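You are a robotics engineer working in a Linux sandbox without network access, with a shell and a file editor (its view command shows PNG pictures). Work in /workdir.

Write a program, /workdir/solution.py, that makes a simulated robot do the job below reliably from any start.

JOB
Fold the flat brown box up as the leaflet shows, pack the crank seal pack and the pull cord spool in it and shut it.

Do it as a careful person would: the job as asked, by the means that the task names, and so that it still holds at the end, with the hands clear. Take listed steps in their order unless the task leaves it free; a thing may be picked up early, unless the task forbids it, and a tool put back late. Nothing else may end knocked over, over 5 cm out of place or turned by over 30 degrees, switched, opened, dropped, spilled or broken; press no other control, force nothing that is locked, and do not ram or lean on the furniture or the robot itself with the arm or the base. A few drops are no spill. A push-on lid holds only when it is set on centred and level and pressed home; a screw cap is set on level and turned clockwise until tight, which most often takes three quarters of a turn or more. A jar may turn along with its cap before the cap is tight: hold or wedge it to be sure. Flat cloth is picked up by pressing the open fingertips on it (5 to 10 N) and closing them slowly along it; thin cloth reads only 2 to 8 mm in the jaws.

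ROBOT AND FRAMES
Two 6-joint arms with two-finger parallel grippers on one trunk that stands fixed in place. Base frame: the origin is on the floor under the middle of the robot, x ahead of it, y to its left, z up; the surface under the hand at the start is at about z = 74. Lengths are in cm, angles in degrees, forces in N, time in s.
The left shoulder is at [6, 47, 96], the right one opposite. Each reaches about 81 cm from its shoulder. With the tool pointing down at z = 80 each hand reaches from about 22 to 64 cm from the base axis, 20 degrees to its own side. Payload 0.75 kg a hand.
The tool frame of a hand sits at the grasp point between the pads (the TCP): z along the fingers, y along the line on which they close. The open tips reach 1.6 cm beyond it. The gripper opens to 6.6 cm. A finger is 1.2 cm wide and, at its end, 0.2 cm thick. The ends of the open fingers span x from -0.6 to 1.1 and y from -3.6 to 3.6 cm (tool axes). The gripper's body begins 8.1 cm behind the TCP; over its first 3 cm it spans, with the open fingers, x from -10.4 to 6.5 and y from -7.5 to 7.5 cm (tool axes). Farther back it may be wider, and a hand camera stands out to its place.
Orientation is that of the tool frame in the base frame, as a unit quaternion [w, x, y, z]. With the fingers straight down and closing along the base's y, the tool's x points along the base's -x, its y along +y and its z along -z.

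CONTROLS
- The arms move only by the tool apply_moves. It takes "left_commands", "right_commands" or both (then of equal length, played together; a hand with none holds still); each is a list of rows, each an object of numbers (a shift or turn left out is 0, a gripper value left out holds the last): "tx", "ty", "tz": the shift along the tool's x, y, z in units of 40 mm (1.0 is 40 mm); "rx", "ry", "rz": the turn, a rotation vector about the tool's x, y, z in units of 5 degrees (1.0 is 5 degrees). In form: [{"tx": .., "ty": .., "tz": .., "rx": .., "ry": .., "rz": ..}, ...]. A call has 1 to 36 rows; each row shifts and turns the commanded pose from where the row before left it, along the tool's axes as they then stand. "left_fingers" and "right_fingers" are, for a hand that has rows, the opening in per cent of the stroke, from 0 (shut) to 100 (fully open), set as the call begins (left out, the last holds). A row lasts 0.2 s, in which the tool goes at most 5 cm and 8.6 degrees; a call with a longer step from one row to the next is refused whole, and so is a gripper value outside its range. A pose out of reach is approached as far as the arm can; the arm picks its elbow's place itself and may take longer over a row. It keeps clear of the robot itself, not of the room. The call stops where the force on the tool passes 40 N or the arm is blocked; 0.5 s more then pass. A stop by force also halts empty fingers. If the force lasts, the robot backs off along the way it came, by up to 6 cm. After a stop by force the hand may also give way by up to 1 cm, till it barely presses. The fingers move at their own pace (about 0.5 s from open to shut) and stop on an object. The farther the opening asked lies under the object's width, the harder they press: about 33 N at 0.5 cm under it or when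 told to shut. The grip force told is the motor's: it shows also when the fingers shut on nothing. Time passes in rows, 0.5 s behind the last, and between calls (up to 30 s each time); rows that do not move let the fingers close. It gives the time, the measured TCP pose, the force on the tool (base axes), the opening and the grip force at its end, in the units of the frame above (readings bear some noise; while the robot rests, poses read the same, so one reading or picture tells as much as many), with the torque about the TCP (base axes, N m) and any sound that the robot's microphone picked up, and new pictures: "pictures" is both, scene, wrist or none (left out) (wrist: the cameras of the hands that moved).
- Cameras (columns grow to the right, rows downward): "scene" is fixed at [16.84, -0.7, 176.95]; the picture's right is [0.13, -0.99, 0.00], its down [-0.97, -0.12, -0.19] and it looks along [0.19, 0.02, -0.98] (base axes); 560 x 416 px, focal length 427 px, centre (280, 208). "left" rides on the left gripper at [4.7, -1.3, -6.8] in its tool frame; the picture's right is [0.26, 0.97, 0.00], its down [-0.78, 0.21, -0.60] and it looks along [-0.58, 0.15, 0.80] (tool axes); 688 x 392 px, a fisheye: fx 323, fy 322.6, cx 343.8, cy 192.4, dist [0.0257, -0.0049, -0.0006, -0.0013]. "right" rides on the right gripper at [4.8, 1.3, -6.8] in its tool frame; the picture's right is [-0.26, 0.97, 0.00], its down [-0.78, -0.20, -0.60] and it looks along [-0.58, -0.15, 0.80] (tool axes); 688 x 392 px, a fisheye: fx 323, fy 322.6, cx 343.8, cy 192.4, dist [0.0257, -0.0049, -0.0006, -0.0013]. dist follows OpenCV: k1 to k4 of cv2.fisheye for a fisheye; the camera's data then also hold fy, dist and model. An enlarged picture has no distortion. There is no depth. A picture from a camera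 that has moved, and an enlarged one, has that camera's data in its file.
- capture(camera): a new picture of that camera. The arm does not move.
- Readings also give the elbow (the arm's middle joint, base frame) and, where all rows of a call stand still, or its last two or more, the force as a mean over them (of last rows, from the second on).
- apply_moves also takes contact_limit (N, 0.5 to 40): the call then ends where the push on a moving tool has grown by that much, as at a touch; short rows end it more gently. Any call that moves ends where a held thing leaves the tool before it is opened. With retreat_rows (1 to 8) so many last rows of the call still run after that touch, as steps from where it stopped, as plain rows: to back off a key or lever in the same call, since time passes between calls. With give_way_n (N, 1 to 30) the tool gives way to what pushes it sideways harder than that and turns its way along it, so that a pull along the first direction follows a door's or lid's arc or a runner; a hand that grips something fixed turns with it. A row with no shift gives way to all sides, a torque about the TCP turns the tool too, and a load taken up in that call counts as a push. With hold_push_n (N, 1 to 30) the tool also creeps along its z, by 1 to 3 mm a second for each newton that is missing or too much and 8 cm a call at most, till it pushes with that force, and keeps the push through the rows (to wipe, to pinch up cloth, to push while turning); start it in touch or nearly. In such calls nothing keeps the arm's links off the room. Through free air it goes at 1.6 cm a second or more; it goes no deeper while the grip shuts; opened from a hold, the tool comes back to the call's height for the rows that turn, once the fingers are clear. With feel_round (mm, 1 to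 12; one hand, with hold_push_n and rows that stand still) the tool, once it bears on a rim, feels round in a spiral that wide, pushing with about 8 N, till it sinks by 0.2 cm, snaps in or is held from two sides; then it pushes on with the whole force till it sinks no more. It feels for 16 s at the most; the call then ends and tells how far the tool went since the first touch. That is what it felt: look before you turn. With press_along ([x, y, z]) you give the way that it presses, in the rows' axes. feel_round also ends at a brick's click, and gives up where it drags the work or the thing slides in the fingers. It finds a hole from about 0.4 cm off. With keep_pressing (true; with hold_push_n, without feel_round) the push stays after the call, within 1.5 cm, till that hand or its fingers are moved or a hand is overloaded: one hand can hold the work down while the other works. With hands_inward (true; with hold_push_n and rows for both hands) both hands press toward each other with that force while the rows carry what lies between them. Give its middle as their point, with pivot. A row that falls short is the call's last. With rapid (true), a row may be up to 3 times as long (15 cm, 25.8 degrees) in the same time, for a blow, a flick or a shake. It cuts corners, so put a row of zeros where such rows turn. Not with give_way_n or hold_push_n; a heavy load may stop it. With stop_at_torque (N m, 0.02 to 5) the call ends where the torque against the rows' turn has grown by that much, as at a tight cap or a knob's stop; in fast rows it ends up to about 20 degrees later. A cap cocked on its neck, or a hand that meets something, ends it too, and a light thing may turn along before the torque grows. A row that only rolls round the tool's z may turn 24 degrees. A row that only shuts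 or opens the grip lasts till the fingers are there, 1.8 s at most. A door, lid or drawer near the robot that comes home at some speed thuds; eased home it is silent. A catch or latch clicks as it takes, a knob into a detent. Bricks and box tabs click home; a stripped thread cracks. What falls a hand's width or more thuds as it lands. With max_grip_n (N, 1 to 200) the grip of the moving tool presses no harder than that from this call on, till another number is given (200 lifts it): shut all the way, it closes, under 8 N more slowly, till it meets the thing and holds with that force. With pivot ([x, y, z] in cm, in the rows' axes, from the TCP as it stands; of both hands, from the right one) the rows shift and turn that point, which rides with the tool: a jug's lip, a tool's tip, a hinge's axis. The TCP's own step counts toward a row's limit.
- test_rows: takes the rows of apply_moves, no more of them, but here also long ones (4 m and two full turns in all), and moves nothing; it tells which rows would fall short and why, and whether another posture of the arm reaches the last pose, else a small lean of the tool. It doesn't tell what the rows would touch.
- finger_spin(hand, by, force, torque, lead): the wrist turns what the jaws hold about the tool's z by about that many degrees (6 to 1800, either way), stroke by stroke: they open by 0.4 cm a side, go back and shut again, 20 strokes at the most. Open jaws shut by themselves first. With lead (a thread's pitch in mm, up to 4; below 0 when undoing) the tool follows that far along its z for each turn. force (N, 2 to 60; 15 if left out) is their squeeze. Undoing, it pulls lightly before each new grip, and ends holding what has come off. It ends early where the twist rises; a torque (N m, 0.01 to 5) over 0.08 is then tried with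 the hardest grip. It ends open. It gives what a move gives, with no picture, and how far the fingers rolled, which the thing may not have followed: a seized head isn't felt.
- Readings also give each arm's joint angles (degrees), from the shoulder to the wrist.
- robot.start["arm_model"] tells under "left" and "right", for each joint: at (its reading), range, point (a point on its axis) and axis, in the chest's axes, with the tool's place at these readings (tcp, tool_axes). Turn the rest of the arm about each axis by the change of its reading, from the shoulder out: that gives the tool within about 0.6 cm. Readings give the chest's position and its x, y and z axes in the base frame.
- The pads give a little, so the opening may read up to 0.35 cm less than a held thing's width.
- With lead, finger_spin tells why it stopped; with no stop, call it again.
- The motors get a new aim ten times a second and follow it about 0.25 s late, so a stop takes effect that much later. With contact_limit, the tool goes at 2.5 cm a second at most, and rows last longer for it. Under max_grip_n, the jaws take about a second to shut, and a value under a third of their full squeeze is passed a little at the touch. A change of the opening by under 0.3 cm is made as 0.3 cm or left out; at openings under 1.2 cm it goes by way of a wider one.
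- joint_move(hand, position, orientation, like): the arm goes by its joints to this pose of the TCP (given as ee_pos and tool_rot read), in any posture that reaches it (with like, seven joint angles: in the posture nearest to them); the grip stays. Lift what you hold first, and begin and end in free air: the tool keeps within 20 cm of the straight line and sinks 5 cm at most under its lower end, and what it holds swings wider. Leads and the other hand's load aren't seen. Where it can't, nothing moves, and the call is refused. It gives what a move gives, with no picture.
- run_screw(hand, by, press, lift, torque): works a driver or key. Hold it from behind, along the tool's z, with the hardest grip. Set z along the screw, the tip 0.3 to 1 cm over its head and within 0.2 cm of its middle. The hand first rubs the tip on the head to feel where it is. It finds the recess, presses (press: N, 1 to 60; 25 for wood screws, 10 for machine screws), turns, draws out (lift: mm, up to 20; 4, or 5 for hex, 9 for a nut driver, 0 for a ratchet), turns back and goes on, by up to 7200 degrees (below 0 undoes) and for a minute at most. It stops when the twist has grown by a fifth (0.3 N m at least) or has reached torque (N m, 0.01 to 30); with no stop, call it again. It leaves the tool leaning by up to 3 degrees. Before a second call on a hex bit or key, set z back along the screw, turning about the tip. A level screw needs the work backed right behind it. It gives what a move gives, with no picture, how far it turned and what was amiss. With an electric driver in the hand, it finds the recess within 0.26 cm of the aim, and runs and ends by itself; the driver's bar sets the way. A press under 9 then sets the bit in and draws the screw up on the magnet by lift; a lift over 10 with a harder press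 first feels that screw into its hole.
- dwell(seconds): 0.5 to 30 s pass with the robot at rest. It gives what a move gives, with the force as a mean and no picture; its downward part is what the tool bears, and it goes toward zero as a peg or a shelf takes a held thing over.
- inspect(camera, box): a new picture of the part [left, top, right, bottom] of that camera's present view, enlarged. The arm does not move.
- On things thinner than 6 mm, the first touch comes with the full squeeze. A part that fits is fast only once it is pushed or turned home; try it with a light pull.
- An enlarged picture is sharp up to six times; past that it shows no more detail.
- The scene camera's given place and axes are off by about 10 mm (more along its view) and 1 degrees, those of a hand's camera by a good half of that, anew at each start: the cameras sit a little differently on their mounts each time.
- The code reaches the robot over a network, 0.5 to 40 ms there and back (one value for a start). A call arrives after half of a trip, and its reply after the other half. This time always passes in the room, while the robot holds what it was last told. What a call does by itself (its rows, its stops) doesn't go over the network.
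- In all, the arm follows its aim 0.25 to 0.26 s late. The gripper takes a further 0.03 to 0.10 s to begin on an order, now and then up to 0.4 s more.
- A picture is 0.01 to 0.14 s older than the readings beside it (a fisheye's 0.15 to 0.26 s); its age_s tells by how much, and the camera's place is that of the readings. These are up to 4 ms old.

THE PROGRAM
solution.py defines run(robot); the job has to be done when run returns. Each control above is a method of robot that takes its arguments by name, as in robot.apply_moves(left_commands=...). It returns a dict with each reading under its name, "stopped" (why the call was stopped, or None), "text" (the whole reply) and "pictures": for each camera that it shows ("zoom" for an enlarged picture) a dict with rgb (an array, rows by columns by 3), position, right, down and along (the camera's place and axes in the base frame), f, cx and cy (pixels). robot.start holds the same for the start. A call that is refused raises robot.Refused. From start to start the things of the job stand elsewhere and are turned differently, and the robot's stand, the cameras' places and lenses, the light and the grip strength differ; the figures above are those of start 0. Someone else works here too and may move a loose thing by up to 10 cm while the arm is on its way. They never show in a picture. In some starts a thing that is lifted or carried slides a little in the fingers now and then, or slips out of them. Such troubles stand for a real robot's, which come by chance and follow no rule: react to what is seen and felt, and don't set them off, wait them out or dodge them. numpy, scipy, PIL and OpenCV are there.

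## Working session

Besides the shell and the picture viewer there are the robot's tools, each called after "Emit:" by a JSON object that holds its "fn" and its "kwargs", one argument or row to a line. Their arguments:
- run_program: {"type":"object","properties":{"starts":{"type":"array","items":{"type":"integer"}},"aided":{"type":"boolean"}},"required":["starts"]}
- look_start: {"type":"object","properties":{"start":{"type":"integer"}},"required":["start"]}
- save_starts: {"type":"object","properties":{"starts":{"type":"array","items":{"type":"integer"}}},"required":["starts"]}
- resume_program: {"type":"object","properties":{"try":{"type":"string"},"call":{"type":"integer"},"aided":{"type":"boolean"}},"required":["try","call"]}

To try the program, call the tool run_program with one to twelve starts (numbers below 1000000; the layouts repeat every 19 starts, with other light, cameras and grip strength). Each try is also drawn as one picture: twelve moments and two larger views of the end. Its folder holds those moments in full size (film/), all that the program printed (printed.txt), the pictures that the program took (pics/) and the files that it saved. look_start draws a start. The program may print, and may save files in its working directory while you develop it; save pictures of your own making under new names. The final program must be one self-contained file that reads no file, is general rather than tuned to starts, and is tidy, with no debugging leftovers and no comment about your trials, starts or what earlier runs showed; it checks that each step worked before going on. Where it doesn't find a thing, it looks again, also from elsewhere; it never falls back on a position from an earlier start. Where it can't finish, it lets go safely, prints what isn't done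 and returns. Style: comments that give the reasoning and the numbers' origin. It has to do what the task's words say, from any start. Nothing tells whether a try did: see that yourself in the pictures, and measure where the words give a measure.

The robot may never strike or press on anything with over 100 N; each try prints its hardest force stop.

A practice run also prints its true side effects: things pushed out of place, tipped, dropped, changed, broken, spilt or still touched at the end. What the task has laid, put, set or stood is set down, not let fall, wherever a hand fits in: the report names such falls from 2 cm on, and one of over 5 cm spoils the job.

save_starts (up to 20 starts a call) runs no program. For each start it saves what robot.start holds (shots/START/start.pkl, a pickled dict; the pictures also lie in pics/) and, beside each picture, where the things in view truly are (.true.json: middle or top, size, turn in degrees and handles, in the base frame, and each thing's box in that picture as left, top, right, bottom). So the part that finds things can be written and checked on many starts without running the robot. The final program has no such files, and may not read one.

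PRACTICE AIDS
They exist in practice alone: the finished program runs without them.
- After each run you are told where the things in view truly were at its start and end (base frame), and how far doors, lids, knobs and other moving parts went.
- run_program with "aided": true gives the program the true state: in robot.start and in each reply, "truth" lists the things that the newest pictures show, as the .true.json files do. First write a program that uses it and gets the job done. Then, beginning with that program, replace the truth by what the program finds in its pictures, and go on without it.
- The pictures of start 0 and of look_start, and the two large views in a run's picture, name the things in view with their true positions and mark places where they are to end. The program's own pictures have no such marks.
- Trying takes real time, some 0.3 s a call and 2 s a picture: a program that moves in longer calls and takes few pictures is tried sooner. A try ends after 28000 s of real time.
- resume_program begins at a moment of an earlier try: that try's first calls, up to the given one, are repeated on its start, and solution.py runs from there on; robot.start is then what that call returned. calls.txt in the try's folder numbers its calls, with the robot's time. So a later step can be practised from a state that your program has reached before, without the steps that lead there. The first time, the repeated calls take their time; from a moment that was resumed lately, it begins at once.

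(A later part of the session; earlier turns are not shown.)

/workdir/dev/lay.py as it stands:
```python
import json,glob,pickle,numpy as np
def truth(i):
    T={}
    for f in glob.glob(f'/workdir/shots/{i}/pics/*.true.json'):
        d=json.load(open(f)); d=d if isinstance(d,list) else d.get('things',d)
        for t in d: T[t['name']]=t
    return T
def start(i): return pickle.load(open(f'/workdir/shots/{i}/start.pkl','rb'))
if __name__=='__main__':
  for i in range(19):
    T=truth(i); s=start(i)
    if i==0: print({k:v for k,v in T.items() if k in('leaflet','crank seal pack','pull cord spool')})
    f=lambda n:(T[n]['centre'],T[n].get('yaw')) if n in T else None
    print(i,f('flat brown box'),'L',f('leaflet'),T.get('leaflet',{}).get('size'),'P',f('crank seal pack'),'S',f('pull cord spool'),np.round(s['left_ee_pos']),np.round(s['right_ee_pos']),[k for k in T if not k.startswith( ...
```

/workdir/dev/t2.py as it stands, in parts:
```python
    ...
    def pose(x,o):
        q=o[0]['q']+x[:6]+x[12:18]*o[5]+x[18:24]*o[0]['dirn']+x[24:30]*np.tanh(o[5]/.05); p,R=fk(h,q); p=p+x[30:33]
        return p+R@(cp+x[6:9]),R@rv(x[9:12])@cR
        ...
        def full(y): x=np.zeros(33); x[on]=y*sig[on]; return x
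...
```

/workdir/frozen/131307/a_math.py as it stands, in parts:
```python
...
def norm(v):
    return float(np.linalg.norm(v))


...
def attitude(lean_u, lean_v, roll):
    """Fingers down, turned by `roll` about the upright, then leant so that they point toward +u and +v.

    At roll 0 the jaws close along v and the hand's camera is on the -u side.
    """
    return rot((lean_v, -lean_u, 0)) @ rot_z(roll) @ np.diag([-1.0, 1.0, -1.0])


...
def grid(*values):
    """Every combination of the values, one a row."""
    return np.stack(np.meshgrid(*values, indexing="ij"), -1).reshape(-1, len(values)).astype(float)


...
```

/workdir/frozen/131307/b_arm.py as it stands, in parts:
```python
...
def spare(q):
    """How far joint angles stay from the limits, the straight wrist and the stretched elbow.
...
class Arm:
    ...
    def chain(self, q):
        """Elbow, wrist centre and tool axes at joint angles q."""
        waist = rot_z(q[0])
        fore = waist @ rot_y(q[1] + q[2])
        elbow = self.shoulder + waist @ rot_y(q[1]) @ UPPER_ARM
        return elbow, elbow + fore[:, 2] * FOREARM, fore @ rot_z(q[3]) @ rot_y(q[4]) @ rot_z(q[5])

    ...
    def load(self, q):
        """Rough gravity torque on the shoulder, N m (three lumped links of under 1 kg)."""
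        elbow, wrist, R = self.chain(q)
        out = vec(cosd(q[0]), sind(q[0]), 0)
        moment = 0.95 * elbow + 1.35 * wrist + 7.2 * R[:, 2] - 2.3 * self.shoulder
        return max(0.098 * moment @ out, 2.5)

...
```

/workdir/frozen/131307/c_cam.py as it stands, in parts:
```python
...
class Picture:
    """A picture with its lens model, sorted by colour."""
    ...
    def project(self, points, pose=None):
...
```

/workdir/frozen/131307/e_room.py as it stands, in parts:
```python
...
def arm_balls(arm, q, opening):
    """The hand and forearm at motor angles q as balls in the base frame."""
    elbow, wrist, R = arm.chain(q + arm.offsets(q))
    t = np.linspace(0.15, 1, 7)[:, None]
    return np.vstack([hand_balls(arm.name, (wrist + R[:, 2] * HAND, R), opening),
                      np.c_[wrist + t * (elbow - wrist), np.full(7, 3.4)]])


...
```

View /workdir/pics/z.png

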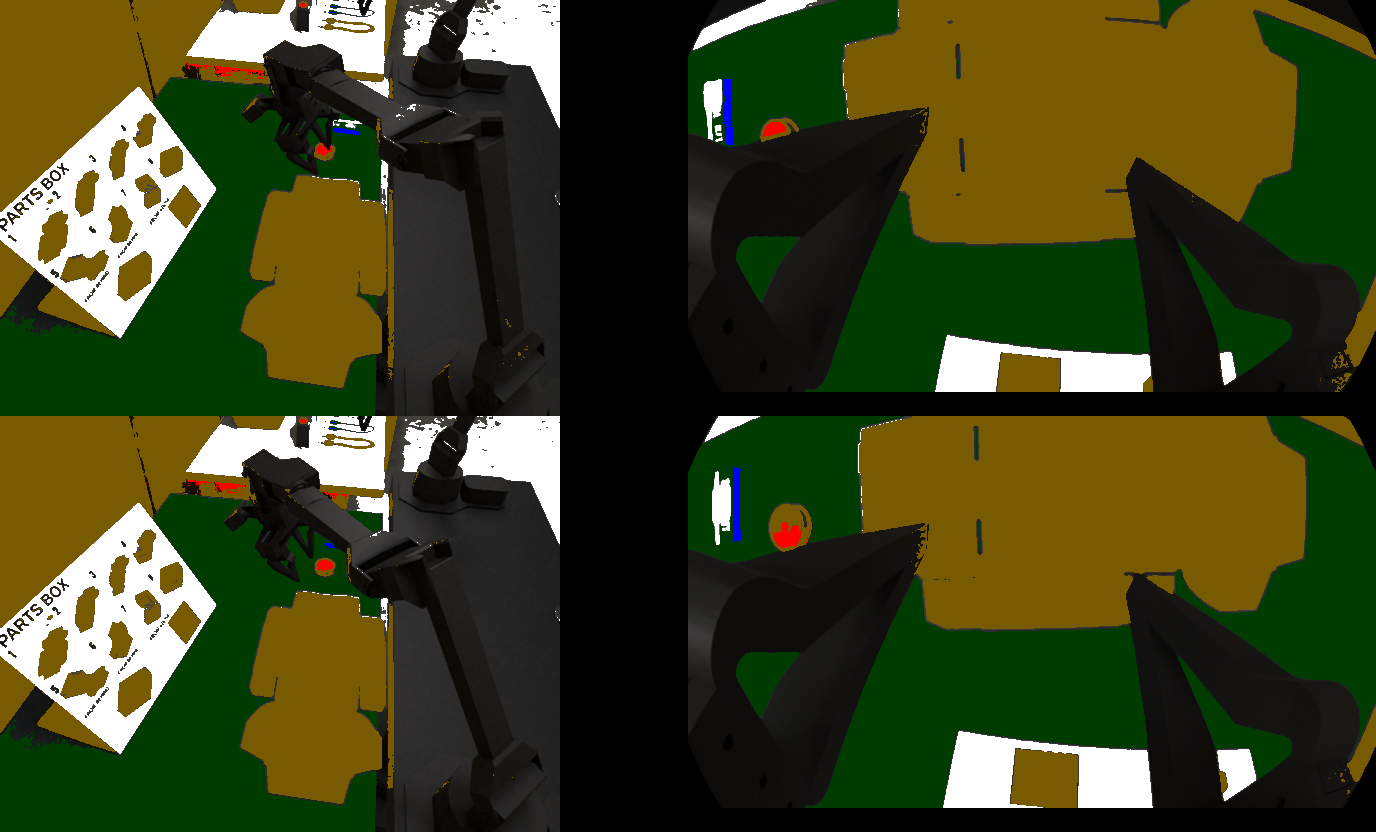

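```bash
cd /workdir/dev && cat > t13.py <<'E'
from rp import *
import lay
rows=[]
fs=sorted(glob.glob('/workdir/shots/*/pics/*.png'))+sorted(glob.glob('/workdir/runs/050_*/pics/*.png'))[::9]
for f in fs:
    d=json.load(open(f[:-4]+'.json')); d['rgb']=np.array(Image.open(f))[...,:3]; p=Picture(d)
    red=(p.rgb[...,0]-p.rgb[...,1])/(p.light+30)
    # biggest blobs
    warm=np.uint8((p.warmth>.09)&(p.light>110)); n,lab,st,_=cv2.connectedComponentsWithStats(cv2.erode(warm,np.ones((3,3),'u1')))
    o=[]
    for k in range(1,n):
        m=lab==k
        if st[k,4]<80: continue
        ring=cv2.dilate(np.uint8(m),np.ones((13,13),'u1')).astype(bool)&~cv2.dilate(np.uint8(m),np.ones((7,7),'u1')).astype(bool)
        if p.table[ring].mean()<.45: continue
        q=np.percentile(red[m],(10,50,90,99.8))
        o.append(('S' if q[2]>.16 else 'c')+'%d:%s'%(st[k,4],np.round(q*100).astype(int)))
    print(f.split('/')[-3][-8:],f.split('/')[-1][:6],*o)
E
python3 t13.py > /tmp/t13.txt; grep -o 'S[0-9]*:\[[^]]*\]' /tmp/t13.txt | sed 's/.*\[//;s/\]//' | python3 -c "
import sys,numpy as np
a=np.loadtxt(sys.stdin); print(len(a)); print(np.percentile(a,(0,5,25,50,100),axis=0))"; grep -o 'c[0-9]*:\[[^]]*\]' /tmp/t13.txt | sed 's/.*\[//;s/\]//' | python3 -c "
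import sys,numpy as np
a=np.loadtxt(sys.stdin); print(len(a)); print(np.percentile(a,(0,50,75,95,100),axis=0))"; head -70 /tmp/t13.txt | cut -c1-120 | awk 'NR%2==0'
```

```text
73
[[ 5.  12.  16.  17. ]
 [ 9.6 14.  16.6 19. ]
 [15.  25.  27.  31. ]
 [18.  28.  30.  36. ]
 [25.  33.  35.  50. ]]
138
[[ 5.   6.   6.   6. ]
 [ 7.   7.   8.   9. ]
 [ 7.   8.   9.  10. ]
 [ 8.3  9.3 13.  15. ]
 [12.  13.  16.  25. ]]
0 000_ri c25277:[7 7 8 8] S1157:[15 32 33 36]
1 000_le c49378:[7 8 8 9] S1151:[17 28 30 31] S672:[ 5 14 17 18]
1 000_sc S224:[11 22 25 43] c22442:[ 7  8  8 11]
10 000_ri c33880:[7 7 8 8] S1061:[19 31 33 34] c8440:[6 6 7 8]
11 000_le c89087:[ 6  7  8 12] c901:[7 8 8 9]
11 000_sc c381:[6 6 7 8] S334:[21 29 31 49] c876:[5 6 6 6] c190:[5 6 6 6]
12 000_ri c20630:[7 7 7 8] S1362:[18 29 31 35] c18889:[6 6 7 9]
13 000_le c67865:[ 6  7  7 10] c98:[11 13 14 15] c1704:[ 7  8  9 11]
13 000_sc c17026:[ 6  7  7 10] c3853:[6 7 7 7] S685:[23 27 28 38]
14 000_ri c10842:[7 7 7 8] S242:[16 29 33 34] c20772:[ 6  7  7 10]
15 000_le c69085:[7 8 8 9] c3401:[ 8  8  9 10] c3882:[ 7  8  9 10]
15 000_sc c23335:[ 7  7  8 12] S627:[14 28 30 37]
16 000_ri S1373:[20 24 25 28] c20265:[7 7 8 8] c31488:[ 6  7 12 15]
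17 000_le c57605:[6 7 7 8] S1010:[16 28 30 30] c1117:[7 8 9 9] c6340:[6 7 8 9]
17 000_sc S440:[21 29 30 31] c25784:[6 7 7 9]
18 000_ri S1371:[20 31 32 34]
2 000_le c66224:[7 7 8 9] c2618:[7 8 8 9] S779:[17 32 33 39] c135:[12 13 14 15]
2 000_sc c11754:[7 8 8 9] S229:[24 32 35 47]
3 000_ri c11778:[7 7 8 8] S2412:[21 32 33 36] c16711:[ 7  7  8 12]
4 000_le c45730:[7 7 7 8] S80:[12 15 16 17]
4 000_sc c838:[6 6 7 9] c25826:[6 7 7 8] S537:[21 25 26 46] c144:[10 12 14 15]
5 000_ri c21617:[7 7 8 8] S1865:[23 30 31 36] c20866:[ 6  7 13 17]
6 000_le c46769:[7 7 8 9] S763:[11 12 16 19] S671:[16 30 32 36] c5033:[8 8 9 9]
6 000_sc c9980:[ 8  9 10 10] c26239:[7 8 8 9] S880:[18 33 34 39]
7 000_ri c27536:[7 7 8 8] S1522:[21 26 28 33] c8680:[ 6  6  7 10]
8 000_le c44338:[7 7 7 8] S900:[17 30 32 32] c2111:[7 8 9 9]
8 000_sc S188:[12 26 31 48] c25216:[ 7  7  9 12]
9 000_ri c25966:[7 7 8 8]
0_start1 000_le c49378:[7 8 8 9] S1151:[17 28 30 31] S672:[ 5 14 17 18]
0_start1 059_sc c19517:[ 7  7  8 11]
0_start1 116_le S82:[12 14 16 19] S488:[12 13 16 30]
0_start1 178_ri c107444:[6 6 6 8] S2851:[19 22 24 27]
0_start1 233_le S590:[ 7 15 17 29]
0_start1 288_ri S2873:[17 28 30 31] c594:[6 7 8 8]
0_start1 346_le c35924:[ 6  7  8 13] c11405:[7 7 8 9]
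```

```bash
cd /workdir/dev && cat > t14.py <<'E'
from rp import *
import lay
pts=grid(np.arange(22,58,3),np.arange(-38,44,3),[75])
for i in range(19):
    st=lay.start(i); p=Picture(st['pictures']['scene']); o=[]
    x=p.project(pts); vis=(x>0).all(1)&(x<(560,416)).all(1)
    for rest in ((30,36,108),(20,24,108),(12,22,106),(8,22,104),(30,47,104)):
        hid=np.zeros(len(pts),bool)
        for h in HANDS:
            a=Arm(h,st); q=a.ik((vec(rest)*(1,SIDE[h],1),attitude(0,0,0))); q[5]=0
            el=a.chain(q)[0]; t=np.linspace(0,1,8)[:,None]
            B=np.vstack([arm_balls(a,q,OPEN),np.c_[a.shoulder+t*(el-a.shoulder),np.full(8,4)]])
            d=pts-p.pose[0]; d/=np.linalg.norm(d,axis=1)[:,None]; c=B[:,:3]-p.pose[0]
            hid|=(np.linalg.norm(np.cross(d[:,None],c[None]),axis=2)<B[:,3]+.5).any(1)
        o.append(int(100*(hid&vis).mean()))
    print(i,np.round(p.pose[0]),int(100*vis.mean()),o,np.round(st['left_ee_pos']),np.round(a.shoulder))
print(q,spare(q))
E
python3 t14.py
```

```text
0 [ 17.  -1. 177.] 100 [0, 14, 0, 0, 0] [ 33.  13. 104.] [  6. -47.  96.]
1 [ 30.  73. 148.] 100 [41, 2, 0, 0, 48] [ 28.   6. 107.] [  6. -47.  96.]
2 [  5. -16. 197.] 100 [1, 21, 5, 0, 0] [ 34.  29. 101.] [  6. -47.  96.]
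3 [ 16. -17. 173.] 100 [0, 14, 0, 0, 0] [35.  7. 99.] [  6. -47.  96.]
4 [  9.  -5. 173.] 100 [0, 18, 5, 0, 0] [ 34.  11. 105.] [  6. -47.  96.]
5 [  9.  -7. 170.] 100 [0, 17, 6, 0, 0] [ 28.   7. 107.] [  6. -47.  96.]
6 [-10. -44. 146.] 96 [0, 18, 58, 78, 0] [ 28.   8. 106.] [  6. -47.  96.]
7 [  4.   7. 170.] 100 [0, 22, 13, 1, 0] [ 33.  13. 104.] [  6. -47.  96.]
8 [ 24.  86. 135.] 99 [13, 0, 0, 0, 38] [38. 17. 99.] [  6. -47.  96.]
9 [  0.  -9. 170.] 100 [0, 23, 17, 4, 0] [29.  1. 95.] [  6. -47.  96.]
10 [ 30.  32. 175.] 92 [7, 3, 0, 0, 0] [ 28.   9. 107.] [  6. -47.  96.]
11 [  5.  -7. 209.] 100 [0, 19, 5, 0, 0] [29.  1. 94.] [  6. -47.  96.]
12 [ 19.   8. 177.] 100 [0, 13, 0, 0, 0] [ 29.   3. 106.] [  6. -47.  96.]
13 [ 22.  10. 175.] 100 [0, 12, 0, 0, 0] [ 34.   9. 102.] [  6. -47.  96.]
14 [ 29. -64. 107.] 78 [0, 0, 0, 0, 8] [ 37.  27. 100.] [  6. -47.  96.]
15 [  6.   5. 170.] 100 [0, 20, 10, 1, 0] [ 33.  12. 102.] [  6. -47.  96.]
16 [  5. -18. 173.] 100 [0, 22, 10, 0, 0] [ 28.   9. 106.] [  6. -47.  96.]
17 [ 14.  10. 175.] 100 [0, 16, 0, 0, 0] [39. 22. 97.] [  6. -47.  96.]
18 [  6. -11. 177.] 97 [0, 19, 7, 0, 0] [35.  5. 99.] [  6. -47.  96.]
[  0.   -22.45 116.35   0.    86.1    0.  ] 9.225207905675706
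```

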